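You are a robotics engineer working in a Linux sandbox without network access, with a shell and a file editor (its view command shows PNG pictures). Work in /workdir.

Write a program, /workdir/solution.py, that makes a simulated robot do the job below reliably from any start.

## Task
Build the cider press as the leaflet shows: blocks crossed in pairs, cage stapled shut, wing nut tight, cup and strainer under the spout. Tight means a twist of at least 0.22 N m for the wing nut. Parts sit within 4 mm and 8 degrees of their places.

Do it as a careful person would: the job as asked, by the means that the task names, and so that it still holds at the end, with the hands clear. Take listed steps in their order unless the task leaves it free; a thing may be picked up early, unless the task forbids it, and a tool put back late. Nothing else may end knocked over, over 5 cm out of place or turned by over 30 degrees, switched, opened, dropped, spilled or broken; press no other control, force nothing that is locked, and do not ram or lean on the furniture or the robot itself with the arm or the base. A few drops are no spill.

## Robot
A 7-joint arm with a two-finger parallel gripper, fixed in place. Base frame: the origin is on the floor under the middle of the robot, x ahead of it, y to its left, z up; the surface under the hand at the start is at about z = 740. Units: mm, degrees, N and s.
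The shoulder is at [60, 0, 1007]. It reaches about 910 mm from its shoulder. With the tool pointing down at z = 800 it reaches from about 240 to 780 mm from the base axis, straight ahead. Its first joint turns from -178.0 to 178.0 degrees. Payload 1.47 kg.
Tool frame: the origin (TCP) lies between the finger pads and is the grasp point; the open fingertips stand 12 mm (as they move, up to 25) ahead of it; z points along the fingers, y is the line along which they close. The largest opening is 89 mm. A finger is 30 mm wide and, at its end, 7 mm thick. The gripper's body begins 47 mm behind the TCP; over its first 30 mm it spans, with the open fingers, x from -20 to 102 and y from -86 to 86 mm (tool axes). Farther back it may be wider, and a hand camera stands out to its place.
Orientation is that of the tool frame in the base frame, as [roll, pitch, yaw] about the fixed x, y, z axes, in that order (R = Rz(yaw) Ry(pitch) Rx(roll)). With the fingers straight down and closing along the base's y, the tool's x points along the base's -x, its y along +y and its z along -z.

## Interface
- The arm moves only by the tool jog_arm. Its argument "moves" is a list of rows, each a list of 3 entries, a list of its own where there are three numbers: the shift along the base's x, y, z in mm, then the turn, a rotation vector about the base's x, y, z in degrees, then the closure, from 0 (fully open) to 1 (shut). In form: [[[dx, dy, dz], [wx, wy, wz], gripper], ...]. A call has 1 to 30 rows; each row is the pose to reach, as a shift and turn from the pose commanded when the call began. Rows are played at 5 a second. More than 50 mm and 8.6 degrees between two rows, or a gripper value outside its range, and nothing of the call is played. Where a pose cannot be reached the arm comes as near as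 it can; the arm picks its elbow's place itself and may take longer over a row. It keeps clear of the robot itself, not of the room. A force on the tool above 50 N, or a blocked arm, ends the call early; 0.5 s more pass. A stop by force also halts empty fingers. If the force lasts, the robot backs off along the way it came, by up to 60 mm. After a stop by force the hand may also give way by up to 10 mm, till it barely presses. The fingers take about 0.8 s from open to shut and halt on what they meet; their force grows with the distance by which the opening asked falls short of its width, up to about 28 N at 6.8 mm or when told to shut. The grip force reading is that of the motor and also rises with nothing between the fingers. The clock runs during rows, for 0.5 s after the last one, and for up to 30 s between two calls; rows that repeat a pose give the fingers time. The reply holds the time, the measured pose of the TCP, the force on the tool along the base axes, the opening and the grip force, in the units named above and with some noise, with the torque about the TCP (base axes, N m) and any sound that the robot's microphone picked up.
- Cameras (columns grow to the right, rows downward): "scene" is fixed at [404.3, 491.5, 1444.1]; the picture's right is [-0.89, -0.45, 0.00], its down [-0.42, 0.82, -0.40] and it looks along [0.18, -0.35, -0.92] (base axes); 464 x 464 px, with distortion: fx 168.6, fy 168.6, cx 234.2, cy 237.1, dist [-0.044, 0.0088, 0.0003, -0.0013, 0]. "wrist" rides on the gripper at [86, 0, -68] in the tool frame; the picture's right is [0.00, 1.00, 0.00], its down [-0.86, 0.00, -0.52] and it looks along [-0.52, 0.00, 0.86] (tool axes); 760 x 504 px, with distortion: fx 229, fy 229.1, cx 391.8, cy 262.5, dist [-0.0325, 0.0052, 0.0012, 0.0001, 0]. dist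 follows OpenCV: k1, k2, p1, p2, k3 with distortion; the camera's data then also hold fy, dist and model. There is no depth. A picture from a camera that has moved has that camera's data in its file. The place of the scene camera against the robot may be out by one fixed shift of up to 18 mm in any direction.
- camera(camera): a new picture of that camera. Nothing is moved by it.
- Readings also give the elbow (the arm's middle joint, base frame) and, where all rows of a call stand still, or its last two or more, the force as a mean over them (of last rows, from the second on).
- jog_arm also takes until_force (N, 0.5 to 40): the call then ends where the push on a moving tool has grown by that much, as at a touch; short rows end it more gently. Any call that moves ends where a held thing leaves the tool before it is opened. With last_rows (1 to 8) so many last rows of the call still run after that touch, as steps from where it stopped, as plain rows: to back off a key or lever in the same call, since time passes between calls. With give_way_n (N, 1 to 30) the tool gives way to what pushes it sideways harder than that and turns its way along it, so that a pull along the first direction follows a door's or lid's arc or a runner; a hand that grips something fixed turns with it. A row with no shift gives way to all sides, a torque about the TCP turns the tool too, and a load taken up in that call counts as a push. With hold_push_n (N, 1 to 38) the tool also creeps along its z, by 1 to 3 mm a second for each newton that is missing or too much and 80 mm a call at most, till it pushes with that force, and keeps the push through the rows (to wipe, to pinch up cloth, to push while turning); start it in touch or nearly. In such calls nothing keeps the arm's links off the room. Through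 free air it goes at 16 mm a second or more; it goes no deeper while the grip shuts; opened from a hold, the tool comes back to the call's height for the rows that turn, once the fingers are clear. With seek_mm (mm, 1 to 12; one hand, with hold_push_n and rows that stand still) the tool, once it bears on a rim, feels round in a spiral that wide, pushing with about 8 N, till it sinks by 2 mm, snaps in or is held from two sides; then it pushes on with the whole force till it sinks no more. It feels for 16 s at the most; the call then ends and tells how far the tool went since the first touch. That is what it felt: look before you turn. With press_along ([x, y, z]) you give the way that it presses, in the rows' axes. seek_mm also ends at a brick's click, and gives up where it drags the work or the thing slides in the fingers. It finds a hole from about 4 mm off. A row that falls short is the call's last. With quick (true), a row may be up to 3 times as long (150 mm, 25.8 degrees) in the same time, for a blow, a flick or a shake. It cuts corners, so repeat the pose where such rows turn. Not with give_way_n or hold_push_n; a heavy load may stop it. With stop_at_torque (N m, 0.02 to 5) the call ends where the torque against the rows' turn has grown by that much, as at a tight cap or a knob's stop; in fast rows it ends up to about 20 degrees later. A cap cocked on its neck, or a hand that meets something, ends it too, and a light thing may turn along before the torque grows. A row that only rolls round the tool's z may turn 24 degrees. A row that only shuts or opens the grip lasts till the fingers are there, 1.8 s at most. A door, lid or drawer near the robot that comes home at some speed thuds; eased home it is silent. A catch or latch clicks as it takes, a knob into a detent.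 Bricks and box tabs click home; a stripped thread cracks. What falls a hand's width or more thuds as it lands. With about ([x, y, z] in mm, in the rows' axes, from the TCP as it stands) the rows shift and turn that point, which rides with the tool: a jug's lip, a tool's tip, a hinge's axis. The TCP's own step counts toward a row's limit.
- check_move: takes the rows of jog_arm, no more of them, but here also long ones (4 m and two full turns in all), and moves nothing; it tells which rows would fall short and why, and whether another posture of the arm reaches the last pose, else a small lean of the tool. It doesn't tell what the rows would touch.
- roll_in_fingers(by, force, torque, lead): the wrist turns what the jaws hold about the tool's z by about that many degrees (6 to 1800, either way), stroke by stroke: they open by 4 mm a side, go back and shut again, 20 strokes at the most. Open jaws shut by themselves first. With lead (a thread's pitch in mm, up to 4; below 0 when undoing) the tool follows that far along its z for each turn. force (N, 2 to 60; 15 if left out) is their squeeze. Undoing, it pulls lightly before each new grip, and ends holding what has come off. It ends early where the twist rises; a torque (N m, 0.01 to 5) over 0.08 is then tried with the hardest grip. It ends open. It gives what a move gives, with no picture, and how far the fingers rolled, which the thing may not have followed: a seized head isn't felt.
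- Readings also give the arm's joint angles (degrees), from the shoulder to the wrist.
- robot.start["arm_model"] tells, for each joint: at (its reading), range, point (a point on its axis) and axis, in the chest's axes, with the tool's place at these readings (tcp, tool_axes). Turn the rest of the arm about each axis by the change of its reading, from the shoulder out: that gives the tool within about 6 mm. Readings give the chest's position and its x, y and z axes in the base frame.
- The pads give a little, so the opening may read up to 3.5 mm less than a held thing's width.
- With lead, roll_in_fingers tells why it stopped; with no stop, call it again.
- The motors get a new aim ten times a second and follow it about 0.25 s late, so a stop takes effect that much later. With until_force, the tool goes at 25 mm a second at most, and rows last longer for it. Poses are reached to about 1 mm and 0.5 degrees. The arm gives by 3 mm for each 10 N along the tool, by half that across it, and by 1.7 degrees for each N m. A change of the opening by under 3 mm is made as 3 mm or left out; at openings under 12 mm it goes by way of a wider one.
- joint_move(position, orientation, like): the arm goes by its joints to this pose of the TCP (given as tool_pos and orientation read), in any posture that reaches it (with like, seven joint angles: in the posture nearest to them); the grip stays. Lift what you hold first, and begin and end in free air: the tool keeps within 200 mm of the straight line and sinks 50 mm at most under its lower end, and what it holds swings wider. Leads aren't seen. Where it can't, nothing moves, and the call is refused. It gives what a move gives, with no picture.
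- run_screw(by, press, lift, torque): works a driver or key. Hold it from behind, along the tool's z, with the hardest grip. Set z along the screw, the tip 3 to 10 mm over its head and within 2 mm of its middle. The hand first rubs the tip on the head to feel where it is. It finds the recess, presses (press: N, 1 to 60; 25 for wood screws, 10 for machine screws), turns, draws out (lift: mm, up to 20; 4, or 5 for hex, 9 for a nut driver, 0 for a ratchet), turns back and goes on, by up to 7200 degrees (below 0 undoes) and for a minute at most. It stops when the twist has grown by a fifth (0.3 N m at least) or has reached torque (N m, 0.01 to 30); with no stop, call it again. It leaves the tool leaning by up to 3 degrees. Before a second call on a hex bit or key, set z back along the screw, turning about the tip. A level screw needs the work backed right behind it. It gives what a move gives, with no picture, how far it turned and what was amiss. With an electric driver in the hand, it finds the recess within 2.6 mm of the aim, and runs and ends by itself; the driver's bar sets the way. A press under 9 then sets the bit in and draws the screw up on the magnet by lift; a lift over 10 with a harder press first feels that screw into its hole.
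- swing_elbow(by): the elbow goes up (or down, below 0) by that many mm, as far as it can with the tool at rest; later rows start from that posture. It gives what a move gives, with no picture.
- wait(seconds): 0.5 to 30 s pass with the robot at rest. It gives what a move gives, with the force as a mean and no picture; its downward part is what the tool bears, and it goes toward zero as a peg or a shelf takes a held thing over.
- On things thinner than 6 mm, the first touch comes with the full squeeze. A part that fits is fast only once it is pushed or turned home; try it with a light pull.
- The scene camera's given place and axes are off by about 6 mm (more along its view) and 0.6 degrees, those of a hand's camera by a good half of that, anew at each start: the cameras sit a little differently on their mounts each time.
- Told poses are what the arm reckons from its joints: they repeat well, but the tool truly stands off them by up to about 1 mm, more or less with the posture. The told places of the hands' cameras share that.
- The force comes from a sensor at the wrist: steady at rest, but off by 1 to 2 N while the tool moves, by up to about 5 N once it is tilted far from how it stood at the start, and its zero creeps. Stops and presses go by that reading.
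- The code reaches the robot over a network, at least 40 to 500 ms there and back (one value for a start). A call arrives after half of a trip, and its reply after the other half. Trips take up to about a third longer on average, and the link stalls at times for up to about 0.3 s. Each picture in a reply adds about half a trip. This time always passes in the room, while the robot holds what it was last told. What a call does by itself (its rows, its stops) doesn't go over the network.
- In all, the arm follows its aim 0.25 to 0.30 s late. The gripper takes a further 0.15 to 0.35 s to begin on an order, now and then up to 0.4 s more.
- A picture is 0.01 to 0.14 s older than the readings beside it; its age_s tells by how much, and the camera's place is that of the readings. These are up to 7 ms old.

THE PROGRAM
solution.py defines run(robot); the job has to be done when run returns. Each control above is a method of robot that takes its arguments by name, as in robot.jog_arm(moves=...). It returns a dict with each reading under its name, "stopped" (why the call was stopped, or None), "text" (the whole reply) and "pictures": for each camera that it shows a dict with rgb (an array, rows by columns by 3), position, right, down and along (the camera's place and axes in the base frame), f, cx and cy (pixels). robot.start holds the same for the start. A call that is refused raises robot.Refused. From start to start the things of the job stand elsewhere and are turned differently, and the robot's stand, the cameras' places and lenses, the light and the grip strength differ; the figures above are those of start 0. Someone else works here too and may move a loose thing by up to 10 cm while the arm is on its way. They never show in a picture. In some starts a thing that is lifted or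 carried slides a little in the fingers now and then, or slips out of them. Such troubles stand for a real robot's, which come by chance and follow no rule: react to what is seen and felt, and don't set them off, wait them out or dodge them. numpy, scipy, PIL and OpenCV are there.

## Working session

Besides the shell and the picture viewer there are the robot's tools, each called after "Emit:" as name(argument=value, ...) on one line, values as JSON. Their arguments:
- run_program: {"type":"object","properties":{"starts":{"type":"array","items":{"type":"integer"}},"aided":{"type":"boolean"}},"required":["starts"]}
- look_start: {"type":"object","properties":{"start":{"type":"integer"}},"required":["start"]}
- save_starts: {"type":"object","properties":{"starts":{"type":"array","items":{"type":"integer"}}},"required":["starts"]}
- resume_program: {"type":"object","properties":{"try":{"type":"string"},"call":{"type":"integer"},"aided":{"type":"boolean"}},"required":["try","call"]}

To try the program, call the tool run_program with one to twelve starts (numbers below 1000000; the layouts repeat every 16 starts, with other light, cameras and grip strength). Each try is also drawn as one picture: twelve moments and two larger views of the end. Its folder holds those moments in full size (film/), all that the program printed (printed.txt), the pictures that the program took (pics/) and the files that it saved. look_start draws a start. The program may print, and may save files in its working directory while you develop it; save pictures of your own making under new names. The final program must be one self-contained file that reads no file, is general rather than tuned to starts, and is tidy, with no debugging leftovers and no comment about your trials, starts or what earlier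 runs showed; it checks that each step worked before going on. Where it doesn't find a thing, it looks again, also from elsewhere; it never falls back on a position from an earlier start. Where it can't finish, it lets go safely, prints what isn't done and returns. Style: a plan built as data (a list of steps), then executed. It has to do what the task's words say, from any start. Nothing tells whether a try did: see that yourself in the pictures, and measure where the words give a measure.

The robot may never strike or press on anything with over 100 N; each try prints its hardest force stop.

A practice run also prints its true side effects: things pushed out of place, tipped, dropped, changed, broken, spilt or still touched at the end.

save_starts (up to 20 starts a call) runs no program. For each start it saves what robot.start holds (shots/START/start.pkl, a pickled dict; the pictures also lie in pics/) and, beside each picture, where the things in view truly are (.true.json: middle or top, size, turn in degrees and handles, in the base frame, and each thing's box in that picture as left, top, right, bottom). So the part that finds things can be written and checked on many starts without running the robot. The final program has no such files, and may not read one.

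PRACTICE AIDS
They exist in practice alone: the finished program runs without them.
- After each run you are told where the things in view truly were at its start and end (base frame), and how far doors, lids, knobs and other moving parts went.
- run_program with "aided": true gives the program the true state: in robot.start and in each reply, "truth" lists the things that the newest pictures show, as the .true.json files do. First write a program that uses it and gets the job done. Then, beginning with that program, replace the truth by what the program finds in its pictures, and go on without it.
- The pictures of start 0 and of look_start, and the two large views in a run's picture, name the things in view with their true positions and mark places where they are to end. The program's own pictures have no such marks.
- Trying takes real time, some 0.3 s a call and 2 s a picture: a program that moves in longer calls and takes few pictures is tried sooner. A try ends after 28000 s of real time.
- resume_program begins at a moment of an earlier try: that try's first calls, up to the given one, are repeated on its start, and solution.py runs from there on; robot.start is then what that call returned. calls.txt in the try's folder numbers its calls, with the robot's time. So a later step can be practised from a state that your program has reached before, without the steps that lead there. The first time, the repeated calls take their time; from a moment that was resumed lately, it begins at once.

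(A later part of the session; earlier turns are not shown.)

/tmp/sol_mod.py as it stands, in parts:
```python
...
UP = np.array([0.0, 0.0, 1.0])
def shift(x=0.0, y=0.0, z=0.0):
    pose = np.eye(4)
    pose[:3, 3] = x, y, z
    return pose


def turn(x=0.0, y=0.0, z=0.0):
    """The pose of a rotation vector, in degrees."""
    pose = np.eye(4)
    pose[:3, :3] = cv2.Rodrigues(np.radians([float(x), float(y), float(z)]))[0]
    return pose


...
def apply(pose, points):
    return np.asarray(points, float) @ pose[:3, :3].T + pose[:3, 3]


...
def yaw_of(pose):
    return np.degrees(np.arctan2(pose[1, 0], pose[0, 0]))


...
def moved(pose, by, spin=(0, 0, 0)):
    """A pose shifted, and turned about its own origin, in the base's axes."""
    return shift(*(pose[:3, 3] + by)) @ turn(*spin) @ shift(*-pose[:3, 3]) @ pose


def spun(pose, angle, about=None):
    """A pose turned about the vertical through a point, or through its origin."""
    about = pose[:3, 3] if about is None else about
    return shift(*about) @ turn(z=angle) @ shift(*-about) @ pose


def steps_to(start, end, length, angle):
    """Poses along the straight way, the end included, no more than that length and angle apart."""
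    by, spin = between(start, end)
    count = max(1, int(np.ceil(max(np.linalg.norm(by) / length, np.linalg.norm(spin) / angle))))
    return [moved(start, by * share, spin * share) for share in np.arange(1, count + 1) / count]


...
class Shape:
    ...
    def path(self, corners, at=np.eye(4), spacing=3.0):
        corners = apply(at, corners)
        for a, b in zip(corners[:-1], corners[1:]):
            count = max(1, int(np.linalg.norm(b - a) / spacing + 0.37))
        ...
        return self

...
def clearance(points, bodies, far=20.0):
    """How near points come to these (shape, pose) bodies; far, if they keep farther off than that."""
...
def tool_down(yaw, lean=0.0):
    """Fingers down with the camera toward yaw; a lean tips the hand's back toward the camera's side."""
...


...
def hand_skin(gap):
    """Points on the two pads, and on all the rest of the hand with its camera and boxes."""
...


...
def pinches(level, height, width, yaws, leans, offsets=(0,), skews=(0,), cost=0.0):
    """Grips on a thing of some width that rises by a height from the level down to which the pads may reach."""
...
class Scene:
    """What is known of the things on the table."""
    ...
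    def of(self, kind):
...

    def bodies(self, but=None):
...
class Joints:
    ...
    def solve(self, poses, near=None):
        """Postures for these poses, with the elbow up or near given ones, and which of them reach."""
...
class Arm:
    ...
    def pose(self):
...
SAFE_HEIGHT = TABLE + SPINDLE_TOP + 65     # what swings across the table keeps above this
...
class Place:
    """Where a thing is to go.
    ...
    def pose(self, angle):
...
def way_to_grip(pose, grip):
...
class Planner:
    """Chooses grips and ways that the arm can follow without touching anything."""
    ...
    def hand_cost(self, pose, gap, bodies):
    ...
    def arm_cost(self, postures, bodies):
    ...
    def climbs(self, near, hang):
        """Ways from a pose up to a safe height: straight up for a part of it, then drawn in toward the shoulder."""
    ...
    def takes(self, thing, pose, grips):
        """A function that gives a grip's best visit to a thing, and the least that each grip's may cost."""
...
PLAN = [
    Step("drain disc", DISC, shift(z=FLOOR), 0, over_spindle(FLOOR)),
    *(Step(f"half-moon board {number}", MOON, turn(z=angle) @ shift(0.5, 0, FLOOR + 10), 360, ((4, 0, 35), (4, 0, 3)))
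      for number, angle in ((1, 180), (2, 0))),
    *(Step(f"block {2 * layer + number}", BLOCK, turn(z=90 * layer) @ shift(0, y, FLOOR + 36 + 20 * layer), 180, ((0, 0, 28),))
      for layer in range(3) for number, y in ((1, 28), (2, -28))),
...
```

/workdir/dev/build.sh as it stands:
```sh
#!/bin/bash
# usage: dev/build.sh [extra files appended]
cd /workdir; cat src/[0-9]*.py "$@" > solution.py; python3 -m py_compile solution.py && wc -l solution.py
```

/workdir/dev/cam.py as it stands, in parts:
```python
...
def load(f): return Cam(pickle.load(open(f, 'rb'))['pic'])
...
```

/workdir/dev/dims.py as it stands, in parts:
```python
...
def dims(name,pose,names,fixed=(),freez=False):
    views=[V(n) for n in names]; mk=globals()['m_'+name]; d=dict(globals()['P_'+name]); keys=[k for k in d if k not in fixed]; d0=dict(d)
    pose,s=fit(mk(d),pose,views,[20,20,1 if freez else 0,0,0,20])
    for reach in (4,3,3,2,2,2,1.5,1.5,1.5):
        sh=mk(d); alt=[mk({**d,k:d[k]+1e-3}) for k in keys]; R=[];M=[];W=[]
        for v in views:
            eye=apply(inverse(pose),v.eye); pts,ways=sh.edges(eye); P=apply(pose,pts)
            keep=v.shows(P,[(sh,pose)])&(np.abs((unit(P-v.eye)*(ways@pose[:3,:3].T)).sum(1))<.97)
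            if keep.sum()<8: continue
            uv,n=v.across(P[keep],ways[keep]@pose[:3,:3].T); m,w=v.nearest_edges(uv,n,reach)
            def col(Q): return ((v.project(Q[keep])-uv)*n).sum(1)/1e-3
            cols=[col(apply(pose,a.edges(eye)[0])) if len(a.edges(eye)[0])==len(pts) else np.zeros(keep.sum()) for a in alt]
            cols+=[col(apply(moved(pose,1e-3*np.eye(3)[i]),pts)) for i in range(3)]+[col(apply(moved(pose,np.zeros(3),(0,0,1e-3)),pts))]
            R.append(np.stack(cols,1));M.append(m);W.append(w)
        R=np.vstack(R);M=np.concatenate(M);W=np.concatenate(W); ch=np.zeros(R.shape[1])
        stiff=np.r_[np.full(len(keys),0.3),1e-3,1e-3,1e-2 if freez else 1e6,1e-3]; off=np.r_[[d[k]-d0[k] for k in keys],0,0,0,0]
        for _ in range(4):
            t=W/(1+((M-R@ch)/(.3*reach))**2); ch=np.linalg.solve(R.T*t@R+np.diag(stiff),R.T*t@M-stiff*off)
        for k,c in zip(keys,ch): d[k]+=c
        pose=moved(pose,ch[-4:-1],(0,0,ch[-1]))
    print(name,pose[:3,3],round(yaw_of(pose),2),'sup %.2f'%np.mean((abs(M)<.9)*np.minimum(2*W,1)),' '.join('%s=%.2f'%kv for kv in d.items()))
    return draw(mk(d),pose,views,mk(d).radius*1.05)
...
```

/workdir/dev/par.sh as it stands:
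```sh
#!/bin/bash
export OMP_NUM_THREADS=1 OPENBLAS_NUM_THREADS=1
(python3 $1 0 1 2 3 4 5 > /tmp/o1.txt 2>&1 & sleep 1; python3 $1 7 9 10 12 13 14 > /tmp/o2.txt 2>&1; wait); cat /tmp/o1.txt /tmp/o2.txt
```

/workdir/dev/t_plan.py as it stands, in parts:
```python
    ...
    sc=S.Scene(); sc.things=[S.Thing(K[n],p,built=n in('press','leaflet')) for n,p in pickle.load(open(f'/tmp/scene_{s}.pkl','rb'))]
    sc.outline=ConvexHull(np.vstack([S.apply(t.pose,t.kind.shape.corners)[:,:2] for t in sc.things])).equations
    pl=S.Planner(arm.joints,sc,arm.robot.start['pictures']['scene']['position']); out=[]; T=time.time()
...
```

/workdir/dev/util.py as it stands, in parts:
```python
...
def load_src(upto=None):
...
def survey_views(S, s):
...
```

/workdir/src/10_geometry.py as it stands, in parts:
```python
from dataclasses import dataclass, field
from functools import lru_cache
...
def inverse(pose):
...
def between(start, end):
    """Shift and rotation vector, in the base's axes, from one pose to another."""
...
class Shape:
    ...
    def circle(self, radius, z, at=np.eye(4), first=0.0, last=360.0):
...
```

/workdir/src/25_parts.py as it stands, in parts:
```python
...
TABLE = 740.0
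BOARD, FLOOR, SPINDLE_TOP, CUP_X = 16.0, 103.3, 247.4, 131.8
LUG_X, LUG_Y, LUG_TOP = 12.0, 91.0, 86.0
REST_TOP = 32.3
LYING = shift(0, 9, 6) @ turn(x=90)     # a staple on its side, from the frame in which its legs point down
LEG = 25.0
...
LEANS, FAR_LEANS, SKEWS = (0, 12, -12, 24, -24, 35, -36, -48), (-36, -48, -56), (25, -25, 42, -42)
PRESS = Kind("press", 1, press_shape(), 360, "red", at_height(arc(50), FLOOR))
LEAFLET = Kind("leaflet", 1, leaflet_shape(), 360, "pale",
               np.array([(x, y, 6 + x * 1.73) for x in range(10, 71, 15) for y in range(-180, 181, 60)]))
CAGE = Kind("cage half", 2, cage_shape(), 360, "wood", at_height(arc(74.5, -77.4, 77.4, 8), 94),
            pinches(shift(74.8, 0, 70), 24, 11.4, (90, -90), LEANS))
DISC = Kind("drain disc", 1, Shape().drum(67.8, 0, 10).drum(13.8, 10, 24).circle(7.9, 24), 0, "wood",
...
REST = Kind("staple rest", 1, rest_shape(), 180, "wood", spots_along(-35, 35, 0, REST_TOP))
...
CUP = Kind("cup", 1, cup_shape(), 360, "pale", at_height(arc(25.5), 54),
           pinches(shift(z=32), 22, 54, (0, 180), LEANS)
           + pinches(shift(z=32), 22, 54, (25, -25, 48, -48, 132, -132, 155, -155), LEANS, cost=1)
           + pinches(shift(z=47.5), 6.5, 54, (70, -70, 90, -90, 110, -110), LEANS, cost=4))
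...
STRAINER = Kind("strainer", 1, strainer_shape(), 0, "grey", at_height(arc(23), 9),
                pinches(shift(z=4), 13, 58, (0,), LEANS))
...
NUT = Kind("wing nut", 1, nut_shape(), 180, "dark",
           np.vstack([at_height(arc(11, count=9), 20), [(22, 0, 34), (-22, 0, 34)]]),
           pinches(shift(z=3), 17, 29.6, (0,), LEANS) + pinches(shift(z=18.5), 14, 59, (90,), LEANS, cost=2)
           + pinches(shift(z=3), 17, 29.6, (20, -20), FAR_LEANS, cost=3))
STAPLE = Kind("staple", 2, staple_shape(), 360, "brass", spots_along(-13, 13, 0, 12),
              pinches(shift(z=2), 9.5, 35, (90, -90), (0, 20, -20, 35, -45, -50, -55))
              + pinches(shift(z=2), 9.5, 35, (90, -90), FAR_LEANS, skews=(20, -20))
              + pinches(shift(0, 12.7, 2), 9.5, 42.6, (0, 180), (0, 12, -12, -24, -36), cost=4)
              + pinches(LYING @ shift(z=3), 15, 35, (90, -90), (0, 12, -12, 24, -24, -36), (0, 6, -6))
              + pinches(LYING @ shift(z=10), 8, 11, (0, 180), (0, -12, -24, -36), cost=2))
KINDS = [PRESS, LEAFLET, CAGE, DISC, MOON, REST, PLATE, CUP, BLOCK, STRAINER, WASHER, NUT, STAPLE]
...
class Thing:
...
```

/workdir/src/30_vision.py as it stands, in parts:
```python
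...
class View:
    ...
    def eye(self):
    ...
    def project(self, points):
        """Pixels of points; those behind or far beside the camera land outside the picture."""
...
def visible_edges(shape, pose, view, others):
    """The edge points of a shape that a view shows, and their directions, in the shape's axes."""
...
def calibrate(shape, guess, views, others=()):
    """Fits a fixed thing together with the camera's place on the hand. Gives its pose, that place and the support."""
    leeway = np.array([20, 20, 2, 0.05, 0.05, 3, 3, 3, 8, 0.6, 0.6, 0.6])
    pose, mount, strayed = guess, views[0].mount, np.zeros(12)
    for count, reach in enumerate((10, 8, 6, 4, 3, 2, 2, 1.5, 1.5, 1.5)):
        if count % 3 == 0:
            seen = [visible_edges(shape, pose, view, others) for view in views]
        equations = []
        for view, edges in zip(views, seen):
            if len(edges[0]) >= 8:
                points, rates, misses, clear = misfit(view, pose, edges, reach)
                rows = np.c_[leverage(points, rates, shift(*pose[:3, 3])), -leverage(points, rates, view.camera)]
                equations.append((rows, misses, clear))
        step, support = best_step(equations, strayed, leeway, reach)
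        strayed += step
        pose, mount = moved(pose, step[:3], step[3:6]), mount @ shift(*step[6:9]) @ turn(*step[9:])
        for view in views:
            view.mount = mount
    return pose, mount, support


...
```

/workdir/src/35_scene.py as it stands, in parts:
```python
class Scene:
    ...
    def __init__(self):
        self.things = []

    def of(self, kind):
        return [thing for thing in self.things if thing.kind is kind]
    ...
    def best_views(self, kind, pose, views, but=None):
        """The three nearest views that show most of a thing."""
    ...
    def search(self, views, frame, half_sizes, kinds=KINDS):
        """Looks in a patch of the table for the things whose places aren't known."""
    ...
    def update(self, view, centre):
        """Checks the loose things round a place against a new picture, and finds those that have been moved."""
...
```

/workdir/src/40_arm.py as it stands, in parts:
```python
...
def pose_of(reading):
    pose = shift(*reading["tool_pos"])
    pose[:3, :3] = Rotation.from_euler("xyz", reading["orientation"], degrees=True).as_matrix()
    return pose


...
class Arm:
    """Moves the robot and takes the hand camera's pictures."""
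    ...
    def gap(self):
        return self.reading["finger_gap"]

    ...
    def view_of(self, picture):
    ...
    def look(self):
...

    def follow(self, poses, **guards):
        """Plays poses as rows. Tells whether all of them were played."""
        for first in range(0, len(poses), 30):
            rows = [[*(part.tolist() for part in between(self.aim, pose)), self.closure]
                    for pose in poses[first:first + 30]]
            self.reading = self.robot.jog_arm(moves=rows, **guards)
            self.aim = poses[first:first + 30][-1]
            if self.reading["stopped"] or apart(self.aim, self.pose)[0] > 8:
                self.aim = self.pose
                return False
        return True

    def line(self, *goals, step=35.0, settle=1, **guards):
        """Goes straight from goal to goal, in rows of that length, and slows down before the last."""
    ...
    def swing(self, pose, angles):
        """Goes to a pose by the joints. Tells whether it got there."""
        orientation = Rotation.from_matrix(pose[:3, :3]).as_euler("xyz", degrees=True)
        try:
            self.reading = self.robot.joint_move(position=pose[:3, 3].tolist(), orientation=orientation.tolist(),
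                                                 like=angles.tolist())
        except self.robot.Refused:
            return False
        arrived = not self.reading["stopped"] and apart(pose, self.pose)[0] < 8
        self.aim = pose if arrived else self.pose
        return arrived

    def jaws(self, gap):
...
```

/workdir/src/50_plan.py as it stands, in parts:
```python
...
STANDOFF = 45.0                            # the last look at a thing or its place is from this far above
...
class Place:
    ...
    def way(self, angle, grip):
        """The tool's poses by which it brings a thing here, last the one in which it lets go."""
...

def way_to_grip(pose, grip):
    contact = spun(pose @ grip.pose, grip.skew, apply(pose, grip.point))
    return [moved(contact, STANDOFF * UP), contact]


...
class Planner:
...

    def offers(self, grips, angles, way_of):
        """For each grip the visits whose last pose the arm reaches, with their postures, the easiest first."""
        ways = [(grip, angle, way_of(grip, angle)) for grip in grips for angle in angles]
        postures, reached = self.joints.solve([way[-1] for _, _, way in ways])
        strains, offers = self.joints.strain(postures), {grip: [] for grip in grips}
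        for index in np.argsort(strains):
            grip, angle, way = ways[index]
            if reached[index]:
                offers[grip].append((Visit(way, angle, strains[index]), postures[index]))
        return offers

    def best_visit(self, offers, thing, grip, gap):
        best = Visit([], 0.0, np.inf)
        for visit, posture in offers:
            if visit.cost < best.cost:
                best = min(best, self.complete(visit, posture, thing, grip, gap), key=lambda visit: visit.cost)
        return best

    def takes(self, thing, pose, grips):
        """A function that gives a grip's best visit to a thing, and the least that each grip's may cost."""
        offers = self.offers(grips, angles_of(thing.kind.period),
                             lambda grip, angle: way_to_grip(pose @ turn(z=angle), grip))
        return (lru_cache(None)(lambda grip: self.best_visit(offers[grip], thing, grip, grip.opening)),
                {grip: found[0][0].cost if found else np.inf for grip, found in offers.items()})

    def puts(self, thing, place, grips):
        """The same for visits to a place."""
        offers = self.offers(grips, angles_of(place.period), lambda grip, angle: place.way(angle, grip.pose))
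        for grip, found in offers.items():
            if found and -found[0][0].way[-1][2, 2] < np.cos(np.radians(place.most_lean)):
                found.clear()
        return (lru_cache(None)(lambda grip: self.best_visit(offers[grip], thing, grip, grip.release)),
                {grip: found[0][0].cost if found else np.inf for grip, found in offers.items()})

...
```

```bash
cd /workdir && python3 - <<'EOF'
s=open('src/25_parts.py').read()
s=s.replace('''            pinches(shift(74.8, 0, 70), 24, 11.4, (90, -90), LEANS))''','''            [grip for gap in (0, 1, -1, 2, -2) for grip in
             pinches(turn(z=22.12 * gap) @ shift(74.8, 0, 70), 24, 11.4, (90, -90), LEANS, cost=2.5 * abs(gap))])''')
open('src/25_parts.py','w').write(s)
EOF
cat > /tmp/t.py <<'EOF'
import sys; sys.path.insert(0,'/workdir/dev')
from util import *
from scipy.spatial import ConvexHull
S=load_src(); np.set_printoptions(precision=0,suppress=True,linewidth=160)
K={k.name:k for k in S.KINDS}
def lean(p): return np.degrees(np.arcsin(p[2,0]))*-1
for s in (10,2,14,7,1):
    arm,views,press=survey_views(S,s)
    sc=S.Scene(); sc.things=[S.Thing(K[n],p,built=n in('press','leaflet')) for n,p in pickle.load(open(f'/tmp/scene_{s}.pkl','rb'))]
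    pl=S.Planner(arm.joints,sc,arm.robot.start['pictures']['scene']['position'])
    th=sc.of(S.CUP)[0]
    take,least=pl.takes(th,th.pose,th.kind.grips)
    r=sorted([(round(take(g).cost+g.cost,1),round(S.yaw_of(th.pose@g.pose)),round(lean(g.pose))) for g in th.kind.grips if least[g]<np.inf])
    print(s,r[:8])
EOF
python3 /tmp/t.py; dev/par.sh dev/t_plan.py | sed -E 's/block[1-6]:[12]\([-0-9]+\) //g' | grep -E "^(5|12) " | cut -c1-700
```

```text
10 [(inf, -135, 0), (inf, -113, -24), (inf, -113, -12), (inf, -113, 0), (inf, -93, -48), (inf, -93, -36), (inf, -93, -24), (inf, -93, -12)]
2 [(np.float64(4.1), -139, -12), (np.float64(8.5), 86, -48), (np.float64(9.2), -94, 35), (np.float64(9.8), 86, -36), (inf, -139, -24), (inf, -139, 0), (inf, -116, -48), (inf, -116, -36)]
14 [(np.float64(6.6), 62, -48), (np.float64(8.2), 84, -48), (np.float64(9.5), -96, 35), (np.float64(10.5), 84, -36), (inf, -166, -24), (inf, -166, -12), (inf, -141, -36), (inf, -141, -24)]
7 [(np.float64(2.4), -78, 35), (np.float64(3.8), -55, 35), (np.float64(3.9), -55, 24), (np.float64(4.0), 102, -36), (np.float64(4.3), -78, 24), (np.float64(4.7), 77, -48), (np.float64(5.3), 102, -24), (np.float64(5.5), 125, -24)]
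1 [(np.float64(2.9), 94, -24), (np.float64(3.8), -170, -12), (np.float64(4.1), 94, -36), (np.float64(4.2), -86, 12), (np.float64(5.0), 94, -12), (np.float64(5.1), -108, 24), (np.float64(5.4), -108, 35), (np.float64(5.7), 72, -24)]
5 33s draindi:2(41) moon1:4(12) moon2:3(12) cage1:3(-0) cage2*:4(24) cage2:3(-0) rest:6(-45) staple1:3(-36) rest*:6(-36,20) rest:4(-50) staple2:3(-36) pressur:0(0) washer:0(-12) wingnut*:3(-36) wingnut:0(-0) cup:0(12) straine:2(35)
12 25s draindi:2(41) moon1:3(12) moon2:3(-24) cage1:3(0) cage2*:9(-24) cage2:3(-0) rest:4(-50) staple1:2(-36) rest:NONE staple2:NONE pressur:2(-36) washer:0(-0) wingnut:0(0) cup:0(12) straine:0(12)
```

```bash
cd /workdir && cat > /tmp/t.py <<'EOF'
import sys; sys.path.insert(0,'/workdir/dev')
from util import *
S=load_src(); np.set_printoptions(precision=0,suppress=True,linewidth=160)
K={k.name:k for k in S.KINDS}
def lean(p): return np.degrees(np.arcsin(p[2,0]))*-1
for s,kind,near in ((10,S.CUP,(266,112)),(12,S.STAPLE,(628,370))):
    arm,views,press=survey_views(S,s)
    sc=S.Scene(); sc.things=[S.Thing(K[n],p,built=n in('press','leaflet')) for n,p in pickle.load(open(f'/tmp/scene_{s}.pkl','rb'))]
    sc.things=[t for t in sc.things if t.kind not in (S.DISC,S.MOON,S.BLOCK,S.CAGE)]+[S.Thing(st.kind,press@st.pose) for st in S.PLAN[:11]]
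    pl=S.Planner(arm.joints,sc,arm.robot.start['pictures']['scene']['position'])
    th=min(sc.of(kind),key=lambda t:np.linalg.norm(t.pose[:2,3]-near))
    print([(t.kind.name,t.pose[:2,3]) for t in sc.things if np.linalg.norm(t.pose[:2,3]-near)<170 and t.pose[2,3]<760])
    take,least=pl.takes(th,th.pose,th.kind.grips); out=[]
    for g in th.kind.grips:
        if least[g]==np.inf or g.pose[2,2]>-0.5: continue
        p=S.way_to_grip(th.pose,g)[-1]; pads,rest=(S.apply(p,x) for x in S.hand_skin(g.opening))
        c=min([(S.clearance(np.vstack([rest,pads]),[t.body]),t.kind.name[:5]) for t in sc.things if t is not th]+[(S.clearance(rest,[pl.pedestal]),'pedes'),(rest[:,2].min()-740,'table')])
        if c[0]>-4: out.append('%d/%d ik%.0f %s%.0f =%.0f'%(S.yaw_of(p),lean(p),least[g],c[1],c[0],take(g).cost))
    print(s,' | '.join(out))
EOF
python3 /tmp/t.py
```

```text
[('press', array([411., 140.])), ('cup', array([266., 112.])), ('strainer', array([224.,  29.]))]
10 176/0 ik5 cage -1 =inf | 151/0 ik4 press3 =inf | 151/-11 ik2 press-2 =inf | 151/-23 ik1 cage -4 =inf | -135/0 ik6 cage 3 =inf | 128/0 ik4 cage -4 =inf | 128/12 ik4 press-2 =inf | 128/-11 ik2 cage -4 =inf | 128/24 ik3 press-1 =inf | 128/-23 ik1 cage -3 =inf | 128/35 ik1 press6 =inf | 128/-35 ik1 cage -4 =inf | 128/-47 ik2 press-3 =inf | -51/0 ik4 press-2 =inf | -51/11 ik2 cage -4 =inf | -51/-12 ik4 press-2 =inf | -51/23 ik1 cage -3 =inf | -51/-24 ik3 press-1 =inf | -51/34 ik0 cage -4 =inf | -51/-36 ik2 press7 =inf | -51/-48 ik2 press12 =inf | 44/0 ik4 cage -3 =inf | -28/0 ik4 cage -3 =inf | -28/11 ik1 cage -4 =inf | -28/23 ik0 cage -4 =inf | -28/-48 ik6 cage 17 =inf | -113/0 ik4 press-2 =inf | -113/-12 ik2 press-2 =inf | -113/-24 ik2 cage -3 =inf | 106/0 ik3 cage -3 =inf | 106/12 ik2 cage -2 =inf | 106/-11 ik4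 cage -3 =inf | 106/24 ik1 press-2 =inf | 106/-23 ik3 cage -3 =inf | 106/35 ik0 press-2 =inf | 106/-35 ik2 press-4 =inf | 106/-47 ik2 press-2 =inf | -93/0 ik3 cage -3 =inf | -93/-36 ik1 cage -4 =inf | -93/-48 ik2 press-2 =inf | 86/0 ik3 cage -3 =inf | 86/35 ik0 cage -3 =inf | 86/-47 ik6 press-2 =inf | -73/0 ik3 cage -3 =inf | -73/11 ik4 cage -3 =inf | -73/-12 ik2 press-2 =inf | -73/23 ik3 cage -3 =inf | -73/-24 ik1 press-2 =inf | -73/34 ik2 press-3 =inf | -73/-36 ik1 press-2 =inf | -73/-48 ik1 press-2 =inf | 66/0 ik3 press-2 =inf | 66/12 ik1 press-2 =inf | 66/24 ik0 cage -3 =inf | 66/35 ik0 cage -3 =inf
[('press', array([472., 318.])), ('staple', array([628., 370.]))]
12 -32/0 ik0 press-0 =inf | -32/19 ik2 press1 =inf | -32/-20 ik0 cage -2 =inf | 147/0 ik0 press-0 =inf | 147/20 ik0 press-2 =inf | 147/-19 ik2 press1 =inf | -12/-36 ik1 drain-4 =inf | -52/-36 ik0 press-3 =inf | -52/-48 ik0 press-3 =inf | -52/-56 ik1 press-3 =inf | -122/0 ik1 press-2 =inf | -122/12 ik1 press-2 =inf | 57/0 ik0 table16 =inf | 57/-12 ik0 press6 =inf | 57/-24 ik0 cage -2 =inf
```

```bash
cd /workdir && cat > /tmp/t.py <<'EOF'
import sys; sys.path.insert(0,'/workdir/dev')
from util import *
S=load_src(); np.set_printoptions(precision=0,suppress=True,linewidth=160)
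K={k.name:k for k in S.KINDS}
def lean(p): return np.degrees(np.arcsin(p[2,0]))*-1
for s,kind,near in ((10,S.CUP,(266,112)),):
    arm,views,press=survey_views(S,s)
    sc=S.Scene(); sc.things=[S.Thing(K[n],p,built=n in('press','leaflet')) for n,p in pickle.load(open(f'/tmp/scene_{s}.pkl','rb'))]
    sc.things=[t for t in sc.things if t.kind not in (S.DISC,S.MOON,S.BLOCK,S.CAGE)]+[S.Thing(st.kind,press@st.pose) for st in S.PLAN[:11]]
    pl=S.Planner(arm.joints,sc,arm.robot.start['pictures']['scene']['position'])
    th=min(sc.of(kind),key=lambda t:np.linalg.norm(t.pose[:2,3]-near)); B=sc.bodies(th)+[pl.pedestal]
    for g in th.kind.grips:
        near,p=S.way_to_grip(th.pose,g); q,ok=pl.joints.solve([p])
        if not ok[0] or pl.hand_cost(p,g.opening,B)==np.inf: continue
        print(round(S.yaw_of(p)),round(lean(p)),q[0],pl.hand_cost(p,g.opening,B),pl.hand_cost(near,g.opening,B))
        for climb in pl.climbs(near,50):
            poses=[pose for leg in zip(climb,climb[1:]) for pose in S.steps_to(*leg,45,90)]
            Q,ok=pl.joints.solve([p,near,*poses],[q[0]]*(len(poses)+2))
            print('   ',ok*1,Q[-1],round(pl.arm_cost(Q,B),1),[round(pl.hand_cost(x,g.opening,B),1) for x in poses])
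EOF
python3 /tmp/t.py 2>&1 | sed 's/np.float64//g'
```

```text
-135 0 [ 28. -27.   0. 175.  -0.  32. 164.] 3.893674285398436 3.525652521811156
    [1 1 1 1 1 1 1 1 1] [ 28. -46.   0. 132.  -0.  94. 164.] inf [0.0, 0.0, 0.0, 0.0, 0.0, 0.0, 0.0]
    [1 1 1 1 1 1 1 1 1] [ 28. -46.   0. 132.  -0.  94. 164.] inf [(3.5), 0.0, 0.0, 0.0, 0.0, 0.0, 0.0]
    [1 1 1 1 1 1 1 1 1] [ 28. -46.   0. 132.  -0.  94. 164.] inf [0.0, 0.0, 0.0, 0.0, 0.0, 0.0, 0.0]
129 35 [ 55. -17.   0. 169. -46.  50. -36.] 1.8136780604315348 inf
    [1 1 1 1 1 1 1 1 1] [ 65. -44.   0. 136. -32. 103. -67.] inf [inf, (1.1), inf, 0.0, 0.0, 0.0, 0.0]
-51 -36 [ 56. -16.   0. 169. -47.  50. 145.] 1.4249823359017197 inf
    [1 1 1 1 1 1 1 1 1] [ 66. -43.   0. 136. -32. 104. 114.] inf [inf, (1.0), inf, 0.0, 0.0, 0.0, 0.0]
-51 -48 [ 65.  -5.   0. 163. -50.  60. 157.] 0.004387885483469248 inf
    [1 1 1 1 1 1 1 1 1] [ 74. -39.   0. 137. -40. 110. 121.] 3.2 [inf, (0.0), inf, 0.0, 0.0, 0.0, 0.0]
-28 -48 [ 67. -17.   0. 176. -67.  53. 152.] 0.0 0.0
    [1 0 1 1 1 1 1 1 1] [ 81. -48.   0. 144. -45. 100. 107.] inf [0.0, 0.0, 0.0, 0.0, 0.0, 0.0, 0.0]
    [1 0 0 1 1 1 1 1 1] [ 81. -48.   0. 144. -45. 100. 107.] inf [0.0, 0.0, 0.0, 0.0, 0.0, 0.0, 0.0]
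    [1 0 1 1 1 1 1 1 1] [ 81. -48.   0. 144. -45. 100. 107.] inf [0.0, 0.0, 0.0, 0.0, 0.0, 0.0, 0.0]
```

```bash
cd /workdir && python3 - <<'EOF'
s=open('src/50_plan.py').read()
s=s.replace('''def way_to_grip(pose, grip):
    contact = spun(pose @ grip.pose, grip.skew, apply(pose, grip.point))
    return [moved(contact, STANDOFF * UP), contact]
''','''def ways_to_grip(pose, grip):
    """The tool comes straight down to a grip or, if it leans far, along its fingers."""
    contact = spun(pose @ grip.pose, grip.skew, apply(pose, grip.point))
    ways = [[moved(contact, STANDOFF * UP), contact], [contact @ shift(z=-1.5 * STANDOFF), contact]]
    return ways if contact[2, 2] > -0.85 else ways[:1]
''')
s=s.replace('''    def offers(self, grips, angles, way_of):''','''    def offers(self, grips, angles, ways_of):''')
s=s.replace('''ways = [(grip, angle, way_of(grip, angle)) for grip in grips for angle in angles]''','''ways = [(grip, angle, way) for grip in grips for angle in angles for way in ways_of(grip, angle)]''')
s=s.replace("for index in np.argsort(strains):",'for index in np.argsort(strains, kind="stable"):')
s=s.replace("lambda grip, angle: way_to_grip(pose @ turn(z=angle), grip))","lambda grip, angle: ways_to_grip(pose @ turn(z=angle), grip))")
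s=s.replace("lambda grip, angle: place.way(angle, grip.pose))","lambda grip, angle: [place.way(angle, grip.pose)])")
s=s.replace('''            if visit.cost < best.cost:
                best = min''','''            if visit.cost + 0.3 < best.cost:
                best = min''')
open('src/50_plan.py','w').write(s)
s=open('dev/t_plan.py').read()
s=s.replace("    sc.outline=","    for t in sc.things: t.pose[2,3]=740+t.kind.stand\n    press[2,3]=740\n    sc.outline=")
open('dev/t_plan.py','w').write(s)
EOF
dev/par.sh dev/t_plan.py | sed -E 's/block[1-6]:[12]\([-0-9]+\) //g; s/(pressur|washer|wingnut|straine|cup):0\([-0-9]+\) ?//g' | cut -c1-700
```

```text
0 23s draindi:2(41) moon1:3(12) moon2:3(-12) cage1:4(0) cage2:3(0) rest:8(-50) staple1:1(-0) rest*:1(20) rest:5(-55) staple2:1(-12) 
1 29s draindi:2(41) moon1:3(12) moon2:5(24) cage1:3(-0) cage2:4(-0) rest*:0(-0) rest:5(-55) staple1:1(-0) rest*:0(-0) rest:5(-55) staple2:0(-12) wingnut*:1(35) cup*:2(24) 
2 35s draindi:2(41) moon1:3(12) moon2*:8(-36,-42) moon2:3(-12) cage1:3(-0) cage2:4(0) rest:11(-50) staple1:0(12) rest*:1(20) rest:6(-55) staple2:1(-12) cup*:8(-48) 
3 17s draindi:2(41) moon1:3(12) moon2*:0(0) moon2:3(12) cage1:3(-0) cage2:3(0) rest*:0(0) rest:5(-55) staple1:1(-0) rest:7(-50) staple2:0(-12) 
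4 18s draindi:2(41) moon1:3(12) moon2:3(-12) block6:4(-36) cage1:3(0) cage2*:0(-0) cage2:3(-0) rest:7(-50) staple1:1(12) rest:6(-55) staple2:1(-12) cup:2(12) 
5 34s draindi:2(41) moon1:4(12) moon2:3(12) cage1:3(-0) cage2*:4(24) cage2:3(-0) rest:6(-45) staple1:3(-36) rest*:6(-24) rest:5(-50) staple2:3(-36) wingnut*:3(-36) straine:2(35)
7 31s draindi:2(41) moon1:3(12) moon2*:10(-48,42) moon2:3(12) cage1:3(-0) cage2:3(0) rest:6(-55) staple1:1(-0) rest*:0(-0) rest:5(-55) staple2:1(-12) cup*:2(35) 
9 20s draindi:2(41) moon1:3(12) moon2:3(-12) block6*:7(-48,25) cage1:4(0) cage2:3(-0) rest:6(-50) staple1:1(12) rest*:0(0) rest:4(-55) staple2:1(-12) pressur:1(-24) wingnut:3(0) 
10 34s draindi:2(41) moon1:3(12) moon2:3(12) block5*:7(-36,-42) cage1:3(-0) cage2:3(0) rest:10(-55) staple1:1(-0) rest*:0(0) rest:7(-55) staple2:1(-12) cup*:6(-48) straine:7(35)
12 34s draindi:2(41) moon1:3(12) moon2:3(-24) cage1:3(0) cage2*:9(-24) cage2:3(-0) rest:4(-50) staple1:2(-36) rest:NONE staple2:NONE pressur:2(-36) 
13 31s draindi:2(41) moon1:3(12) moon2:6(-12) block5*:7(-48,-25) block6*:7(-48,-25) cage1:4(-0) cage2:9(-24) rest:6(-55) staple1:1(0) rest*:0(0) rest:5(-55) staple2:1(-12) cup:7(12) 
14 27s draindi:2(41) moon1:3(12) moon2:3(12) cage1:3(0) cage2:3(0) rest*:0(-20) rest:5(-55) staple1:1(-0) rest:6(-50) staple2:0(-12) cup*:7(-48) 
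```

```bash
cd /workdir && cat > src/60_build.py <<'EOF'


# ------------------------------------------------------------- doing the job

class Setback(Exception):
    """A try went wrong in a way that another try may mend."""


def upright(pose):
    """A pose at the same place and with the same heading, but level."""
    return shift(*pose[:3, 3]) @ turn(z=yaw_of(pose))


class Builder:
    def __init__(self, robot):
        self.arm, self.scene = Arm(robot), Scene()
        self.planner = Planner(self.arm.joints, self.scene, robot.start["pictures"]["scene"]["position"])
        self.first_picture = robot.start["pictures"]["wrist"]
        self.trail = []     # the poses by which the tool gets back to a safe height
        self.press = None

    # getting about

    def over(self, heading, radius, lean):
        """A pose at a safe height, by its heading and distance from the shoulder, with the camera outward."""
        return (shift(*self.arm.joints.shoulder[:2]) @ turn(z=heading) @ shift(radius, 0, SAFE_HEIGHT + 35)
                @ tool_down(0, lean))

    def heading_of(self, point):
        x, y = (point - self.arm.joints.shoulder)[:2]
        return np.degrees(np.arctan2(y, x)), np.hypot(x, y)

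    def travel(self, pose, posture=None):
        """Swings from one pose at a safe height to another, if need be by way of one nearer to the shoulder."""
        if posture is None:
            posture = self.arm.joints.solve([pose])[0][0]
        if self.arm.swing(pose, posture):
            return
        for end in (self.arm.pose, pose):
            halt = moved(self.over(self.heading_of(end[:3, 3])[0], 330, 0), 60 * UP)
            self.arm.swing(halt, self.arm.joints.solve([halt])[0][0])
        if not self.arm.swing(pose, posture):
            raise Setback("the arm finds no way there")

    def descend(self, visit):
        self.travel(visit.climb[-1], visit.posture)
        self.trail = visit.climb[::-1]
        if not self.arm.line(visit.climb[0], visit.way[0], settle=2):
            raise Setback("the arm was held up on its way down")
        self.trail.append(visit.way[0])

    def withdraw(self):
        """Goes back up the way that the tool came."""
        trail, self.trail = self.trail[::-1], []
        trail = [pose for pose in trail[:-1] if pose[2, 3] > self.arm.pose[2, 3] + 1] + trail[-1:]
        if trail and not self.arm.line(*trail, settle=0):
            self.arm.line(trail[-1], settle=0)

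    # looking

    def look_from(self, poses):
        views = []
        for pose in poses:
            with suppress(Setback):
                self.travel(pose)
                views.append(self.arm.look())
        return views

    def find_press(self):
        """Finds the press, and with its help where the camera truly sits on the hand."""
        views = [self.arm.view_of(self.first_picture)]
        for heading in (0, 45, -45, 90, -90, None):
            self.scene.search(views[-1:], shift(400, 0, TABLE), (400, 650), [PRESS])
            if self.scene.things or heading is None:
                break
            views += self.look_from([self.over(heading, 400, -12)])
        if not self.scene.things:
            raise Setback("the press is nowhere to be seen")
        self.press = press = self.scene.things[0]
        tray, heading = apply(press.pose, FLOOR * UP), self.heading_of(press.pose[:3, 3])[0]
        views = self.look_from(shift(*tray) @ tool_down(heading + yaw, lean) @ shift(10, 0, -250) for yaw, lean in (
            (0, -22), (100, 20), (100, -22), (0, 15), (-100, -22), (-100, 20)))
        pose, mount, support = calibrate(PRESS.shape, upright(press.pose), views)
        if support < 0.5:
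            self.scene.things.clear()
            raise Setback("the press isn't seen clearly")
        press.pose, press.built, self.arm.mount = pose, True, mount

    def survey(self, aside=0):
        """Looks over the whole table for the things whose places aren't known."""
        ahead = yaw_of(self.press.pose) + 90 + aside
        views = self.look_from([self.over(ahead + side, 500, -28) for side in (-60, -30, 0, 30, 60)]
                               + [self.over(ahead + side, 300, -8) for side in (55, 0, -55)])
        self.scene.search(views, shift(*self.press.pose[:2, 3], TABLE) @ turn(z=yaw_of(self.press.pose)), (900, 470))

    def prepare(self):
        self.find_press()
        self.survey()
        if any(len(self.scene.of(kind)) < kind.count for kind in KINDS):
            self.survey(-15)
        for leaflet in self.scene.of(LEAFLET):
            leaflet.built = True
        self.scene.draw_outline()

    def find_again(self, thing):
        """Makes sure where a thing and its neighbours are now; looks from elsewhere if it has gone."""
        for aside, nearer in ((0, 70), (18, 0), (-18, 140)):
            heading, radius = self.heading_of(thing.middle)
            pose = self.over(heading + aside, np.clip(radius - nearer, 230, 540), np.interp(radius, (200, 850), (-6, -26)))
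            for view in self.look_from([pose]):
                self.scene.update(view, thing.middle)
                if thing.sure and self.scene.best_views(thing.kind, thing.pose, [view], thing):
                    return
        if not thing.sure:
            self.survey()
        if not thing.sure:
            raise Setback(f"the {thing.kind.name} isn't to be found")

    def refit(self, thing, view, leeway, hidden_by=()):
        """Fits a thing to a close view. Tells whether the view bears it out."""
        pose, support = fit(thing.kind.shape, thing.pose, [view], np.array(leeway, float),
                            self.scene.bodies(thing) + list(hidden_by))
        if support > 0.45:
            thing.pose = pose
        return support > 0.45

    def refit_supports(self, place, view):
        for support in place.supports:
            leeway = (1, 1, 0.5, 0.05, 0.05, 0.2) if support is self.press else (3, 3, 0.7, 0.3, 0.3, 3)
            if not self.refit(support, view, leeway) and not support.built:
                support.sure = False
                raise Setback(f"the {support.kind.name} has gone")

    def fit_held(self, thing, grip, view):
        """Where a thing sits in the hand."""
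        held, support = fit(thing.kind.shape, inverse(grip.pose), [view], np.array([3, 0.7, 3, 1.5, 4, 1.5]),
                            self.scene.bodies(thing), in_hand=True)
        return held

    # carrying

    def holds(self, grip):
        return grip.width - 5 < self.arm.gap < grip.width + 4

    def take(self, thing, transfer):
        grip, visit, expected = transfer.grip, transfer.take, thing.pose
        self.arm.jaws(grip.opening)
        self.descend(visit)
        tilt = 0.3 if thing.pose[2, 3] < TABLE + 12 else 3
        if not self.refit(thing, self.arm.look(), (4, 4, 1, tilt, tilt, 4)):
            thing.sure = False
            raise Setback(f"the {thing.kind.name} isn't where it was seen")
        self.arm.rebase()
        if not self.arm.line(thing.pose @ inverse(expected) @ visit.way[1], step=5, until_force=8):
            raise Setback("the fingers met something")
        self.arm.jaws(0)
        if not self.holds(grip):
            self.arm.jaws(grip.opening)
            raise Setback(f"the grip on the {thing.kind.name} failed")
        self.arm.line(visit.way[0], step=12, settle=0)
        self.withdraw()

    def put(self, thing, transfer):
        grip, visit, place = transfer.grip, transfer.put, transfer.place
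        self.descend(visit)
        if not self.holds(grip):
            thing.sure = False
            raise Setback(f"the {thing.kind.name} slipped out of the fingers")
        view = self.arm.look()
        held = self.fit_held(thing, grip, view)
        thing.pose = view.tool @ held
        self.refit_supports(place, view)
        way = place.way(visit.angle, inverse(held))
        self.arm.rebase()
        self.arm.line(way[0], step=5)
        self.arm.line(*way[1:], step=5, until_force=8)
        thing.pose = moved(self.arm.pose @ held, -place.drop * UP)
        self.arm.jaws(grip.release)
        contact = self.arm.aim
        closing = contact[:3, 1]
        offsets = [pose[:3, 3] - way[-1][:3, 3] for pose in way[-2::-1]]
        self.arm.line(*(moved(contact, offset - closing * (offset @ closing)) for offset in offsets), step=15, settle=2)
        view = self.arm.look()
        seen = self.refit(thing, view, (3, 3, 3, 4, 4, 4))
        self.refit_supports(place, view)
        self.withdraw()
        return seen

    def bring(self, thing, places):
        """Brings a thing to one of these places, by way of a better spot if need be."""
        for _ in range(3):
            transfer = self.planner.transfer(thing, places)
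            if not transfer:
                raise Setback(f"there is no safe grip on the {thing.kind.name}")
            self.take(thing, transfer)
            self.put(thing, transfer)
            if transfer.place in places:
                return transfer
        raise Setback(f"the {thing.kind.name} can't be brought to its place")

    # the steps

    def place_of(self, step):
        if step.kind is STAPLE:
            halves = self.scene.of(CAGE)

            def between_lugs():
                nominal = self.press.pose @ step.pose
                lugs = apply(halves[0].pose, LUGS).tolist() + apply(halves[1].pose, LUGS).tolist()
                a, b = np.array(sorted(lugs, key=lambda lug: np.linalg.norm(lug - nominal[:3, 3]))[:2])
                return shift(*(a + b) / 2) @ turn(z=np.degrees(np.arctan2(*(b - a)[1::-1])) % 180 - 0)
            return Place(halves, between_lugs, step.period, step.approach, lying=LYING)
        if step.kind is STRAINER:
            cup = self.scene.of(CUP)[0]
            return Place([cup], lambda: shift(*cup.pose[:3, 3] + 47 * UP) @ turn(z=yaw_of(self.press.pose)), 0, step.approach)
        return Place([self.press], lambda: self.press.pose @ step.pose, step.period, step.approach,
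                     most_lean=1 if step.kind is NUT else 90)

    def choose(self, kind):
        loose = [thing for thing in self.scene.of(kind) if not thing.built]
        if not loose:
            self.survey(15)
            loose = [thing for thing in self.scene.of(kind) if not thing.built]
        if not loose:
            raise Setback(f"no {kind.name} is to be found")
        return min(loose, key=lambda thing: (thing.setbacks, abs(self.heading_of(thing.middle)[1] - 480)))

    def do(self, step):
        thing = self.choose(step.kind)
        self.find_again(thing)
        if step.kind is STAPLE:
            rest = self.scene.of(REST)[0]
            self.bring(thing, [Place([rest], lambda x=x: upright(rest.pose) @ shift(x, 0, REST_TOP) @ turn(z=90), 180,
                                     ((0, 0, LEG - 2),), 14, LYING, 58) for x in (24, -24)])
        self.bring(thing, [self.place_of(step)])
        thing.built = True


def run(robot):
    builder = Builder(robot)
    builder.prepare()
    for step in PLAN:
        builder.do(step)
EOF
python3 - <<'EOF'
s=open('/workdir/src/10_geometry.py').read()
s=s.replace("from dataclasses import","from contextlib import suppress\nfrom dataclasses import")
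open('/workdir/src/10_geometry.py','w').write(s)
s=open('/workdir/src/25_parts.py').read()
s=s.replace("REST_TOP = 32.3\n","LUGS = [(LUG_X, LUG_Y, LUG_TOP), (LUG_X, -LUG_Y, LUG_TOP)]\nREST_TOP = 32.3\n")
open('/workdir/src/25_parts.py','w').write(s)
s=open('/workdir/src/35_scene.py').read()
s=s.replace('''        self.things = []

''','''        self.things, self.outline = [], None

    def draw_outline(self):
        """Notes the part of the table on which the things stand."""
        self.outline = ConvexHull(np.vstack([apply(pose, shape.corners)[:, :2] for shape, pose in self.bodies()])).equations

''')
open('/workdir/src/35_scene.py','w').write(s)
s=open('/workdir/src/40_arm.py').read()
s=s.replace('''    def follow(self''','''    def rebase(self):
        """Reckons the next moves from where the tool is, not from where it was sent."""
        self.aim = self.pose

    def follow(self''')
open('/workdir/src/40_arm.py','w').write(s)
s=open('/workdir/src/30_vision.py').read()
s=s.replace("leeway = np.array([20, 20, 2, 0.05","leeway = np.array([20, 20, 0.2, 0.05")
open('/workdir/src/30_vision.py','w').write(s)
s=open('/workdir/src/60_build.py').read()
s=s.replace("calibrate(PRESS.shape, upright(press.pose), views)","calibrate(PRESS.shape, shift(*press.pose[:2, 3], TABLE) @ turn(z=yaw_of(press.pose)), views)")
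s=s.replace('''                return shift(*(a + b) / 2) @ turn(z=np.degrees(np.arctan2(*(b - a)[1::-1])) % 180 - 0)''','''                x, y, _ = (b - a) @ nominal[:3, :3]
                return shift(*(a + b) / 2) @ turn(z=yaw_of(nominal) + np.degrees(np.arctan(y / x)))''')
open('/workdir/src/60_build.py','w').write(s)
EOF
cat > dev/log.py <<'EOF'


# ---- development logging (not part of the final program)
import time, pickle, traceback
np.set_printoptions(precision=1, suppress=True, linewidth=200)
_log = open('log.txt', 'w'); _n = [0]; _T0 = time.time(); _B = [None]
def L(*a): print('[%d]' % _n[0], *a, file=_log, flush=True)
class _Robot:
    def __init__(s, r): s.r, s.start, s.Refused = r, r.start, r.Refused
    def __getattr__(s, name):
        def call(**k):
            try: out = getattr(s.r, name)(**k)
            except s.r.Refused as e:
                _n[0] += 1; L('REFUSED', name, e); raise
            _n[0] += 1
            if name != 'camera':
                extra = {a: b for a, b in k.items() if a not in ('moves', 'position', 'orientation', 'like')}
                snd = [l for l in out['text'].split('\n') if 'sound' in l or 'heard' in l]
                if out['stopped'] or extra or snd or name not in ('jog_arm', 'joint_move') or VERBOSE:
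                    L('  ', name, extra or '', np.array(out['tool_pos']), 'F', np.array(out['wrist_force']), 'gap', out['finger_gap'], out['stopped'] or '', *snd)
            return out
        return call
VERBOSE = False
_names = {id(k.shape): k.name for k in KINDS}
def _draw(view, shape, pose, others, tag):
    p, _ = visible_edges(shape, pose, view, others)
    u = view.project(apply(pose, p)); im = cv2.resize(view.rgb[..., ::-1], None, fx=2, fy=2, interpolation=cv2.INTER_CUBIC)
    for a in (u + 0.5) * 2 - 0.5: cv2.circle(im, (int(round(a[0])), int(round(a[1]))), 1, (0, 255, 0), -1)
    cv2.imwrite('f%03d_%s.jpg' % (_n[0], tag.replace(' ', '_')), im)
_fit = fit
def fit(shape, guess, views, leeway, others=(), **k):
    pose, sup = _fit(shape, guess, views, leeway, others, **k)
    if 'reaches' not in k or k.get('in_hand'):
        d, r = between(guess, pose); h = k.get('in_hand')
        L('   fit', 'HELD' if h else '', _names.get(id(shape)), d, r, 'sup %.2f' % sup)
        if shape is not PRESS.shape or sup < 0.6: _draw(views[0], shape, views[0].tool @ pose if h else pose, others, ('held_' if h else '') + str(_names.get(id(shape))))
    return pose, sup
def _wrap(cls, name, before=None, after=None):
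    f = getattr(cls, name)
    def g(self, *a, **k):
        if before: before(self, *a, **k)
        try: out = f(self, *a, **k)
        except Setback as e:
            if not getattr(e, 'told', 0): L('SETBACK in', name, e); e.told = 1
            raise
        if after: after(self, out, *a, **k)
        return out
    setattr(cls, name, g)
def _lean(p): return round(-np.degrees(np.arcsin(p[2, 0])))
def _state(b):
    return dict(things=[(t.kind.name, t.pose, t.sure, t.built) for t in b.scene.things], mount=b.arm.mount, told=b.arm.told_mount, outline=b.scene.outline)
def _before_do(b, step):
    L('STEP', step.name, 't=%.0f real=%.0f' % (b.arm.reading['t'], time.time() - _T0)); pickle.dump(_state(b), open('state%03d.pkl' % _n[0], 'wb'))
def _after_put(b, out, thing, tr, *a):
    d, r = between(tr.place.pose(tr.put.angle), thing.pose); L('  placed off', d, r)
_wrap(Builder, 'do', _before_do)
_wrap(Builder, 'take', lambda b, th, tr: L(' take', th.kind.name, th.pose[:3, 3], round(yaw_of(th.pose)), 'lean', _lean(tr.take.way[-1]), '->', _lean(tr.put.way[-1]), 'skew', tr.grip.skew, 'cost %.1f' % tr.cost, '' if tr.place.supports else 'RELAY'),
      lambda b, o, th, tr: L('  gap', b.arm.gap, 'of', tr.grip.width))
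_wrap(Builder, 'put', None, _after_put)
_wrap(Builder, 'prepare', None, lambda b, o: L('press', b.press.pose[:3, 3], '%.2f' % yaw_of(b.press.pose), 'mount', *between(np.eye(4), inverse(b.arm.told_mount) @ b.arm.mount), 'missing', [k.name for k in KINDS if len(b.scene.of(k)) < k.count]))
_run = run
def run(robot):
    try: _run(_Robot(robot))
    except Exception: L(traceback.format_exc()); print('crashed')
    L('END real=%.0f' % (time.time() - _T0))
EOF
dev/build.sh dev/log.py
```

```text
1485 solution.py
```

Emit:
run_program(starts=[0])

```text
start 0: the program ran to its end; ended at 821 s after 430 calls; force stops 0; side effects: none; picture: runs/009_start0/film.png
truly, at the start (base frame, mm): drain disc middle [372.0, 309.0, 752.0], turned -131.0 degrees; half-moon board middle [335.0, 476.0, 753.0], turned -71.0 degrees; half-moon board middle [620.0, 414.0, 753.0], turned -69.0 degrees; press block middle [312.0, 597.0, 750.0], turned -106.0 degrees; press block middle [610.0, 553.0, 750.0], turned 90.0 degrees; press block middle [532.0, 255.0, 750.0], turned 117.0 degrees; press block middle [480.0, 608.0, 750.0], turned -95.0 degrees; press block middle [556.0, 605.0, 750.0], turned -100.0 degrees; press block middle [421.0, 597.0, 750.0], turned -108.0 degrees; cage half middle [671.0, 176.0, 787.0], turned -32.0 degrees; cage half middle [502.0, -143.0, 787.0], turned -77.0 degrees; cage staple middle [622.0, 20.0, 746.0], turned -90.0 degrees; cage staple middle [422.0, -407.0, 746.0], turned 127.0 degrees; red pressure plate middle [371.0, -278.0, 749.0], turned 67.0 degrees; thrust washer middle [304.0, -382.0, 750.0], turned -106.0 degrees; juice cup middle [342.0, -155.0, 767.0], turned -73.0 degrees
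truly, at the end (base frame, mm): half-moon board middle [459.0, 124.0, 867.0], turned 90.0 degrees; half-moon board middle [458.0, 56.0, 867.0], turned -91.0 degrees; press block middle [431.0, 90.0, 930.0], turned -90.0 degrees; press block middle [459.0, 62.0, 910.0], turned 180.0 degrees; press block middle [487.0, 91.0, 930.0], turned 90.0 degrees; press block middle [459.0, 118.0, 910.0], turned -180.0 degrees; cage half middle [457.0, 48.0, 891.0], turned -90.0 degrees; cage half middle [458.0, 131.0, 891.0], turned 90.0 degrees; cage staple middle [366.0, 89.0, 926.0], turned 90.0 degrees; cage staple middle [548.0, 89.0, 926.0], turned 90.0 degrees; red pressure plate middle [459.0, 90.0, 949.0], turned 67.0 degrees; thrust washer middle [459.0, 89.0, 960.0], turned -114.0 degrees; juice cup middle [459.0, -53.0, 783.0], turned -90.0 degrees; juice strainer middle [459.0, -41.0, 810.0], turned -75.0 degrees; wing nut middle [460.0, 90.0, 991.0], turned 90.0 degrees; staple holder middle [580.0, -320.0, 756.0], turned -90.0 degrees
```

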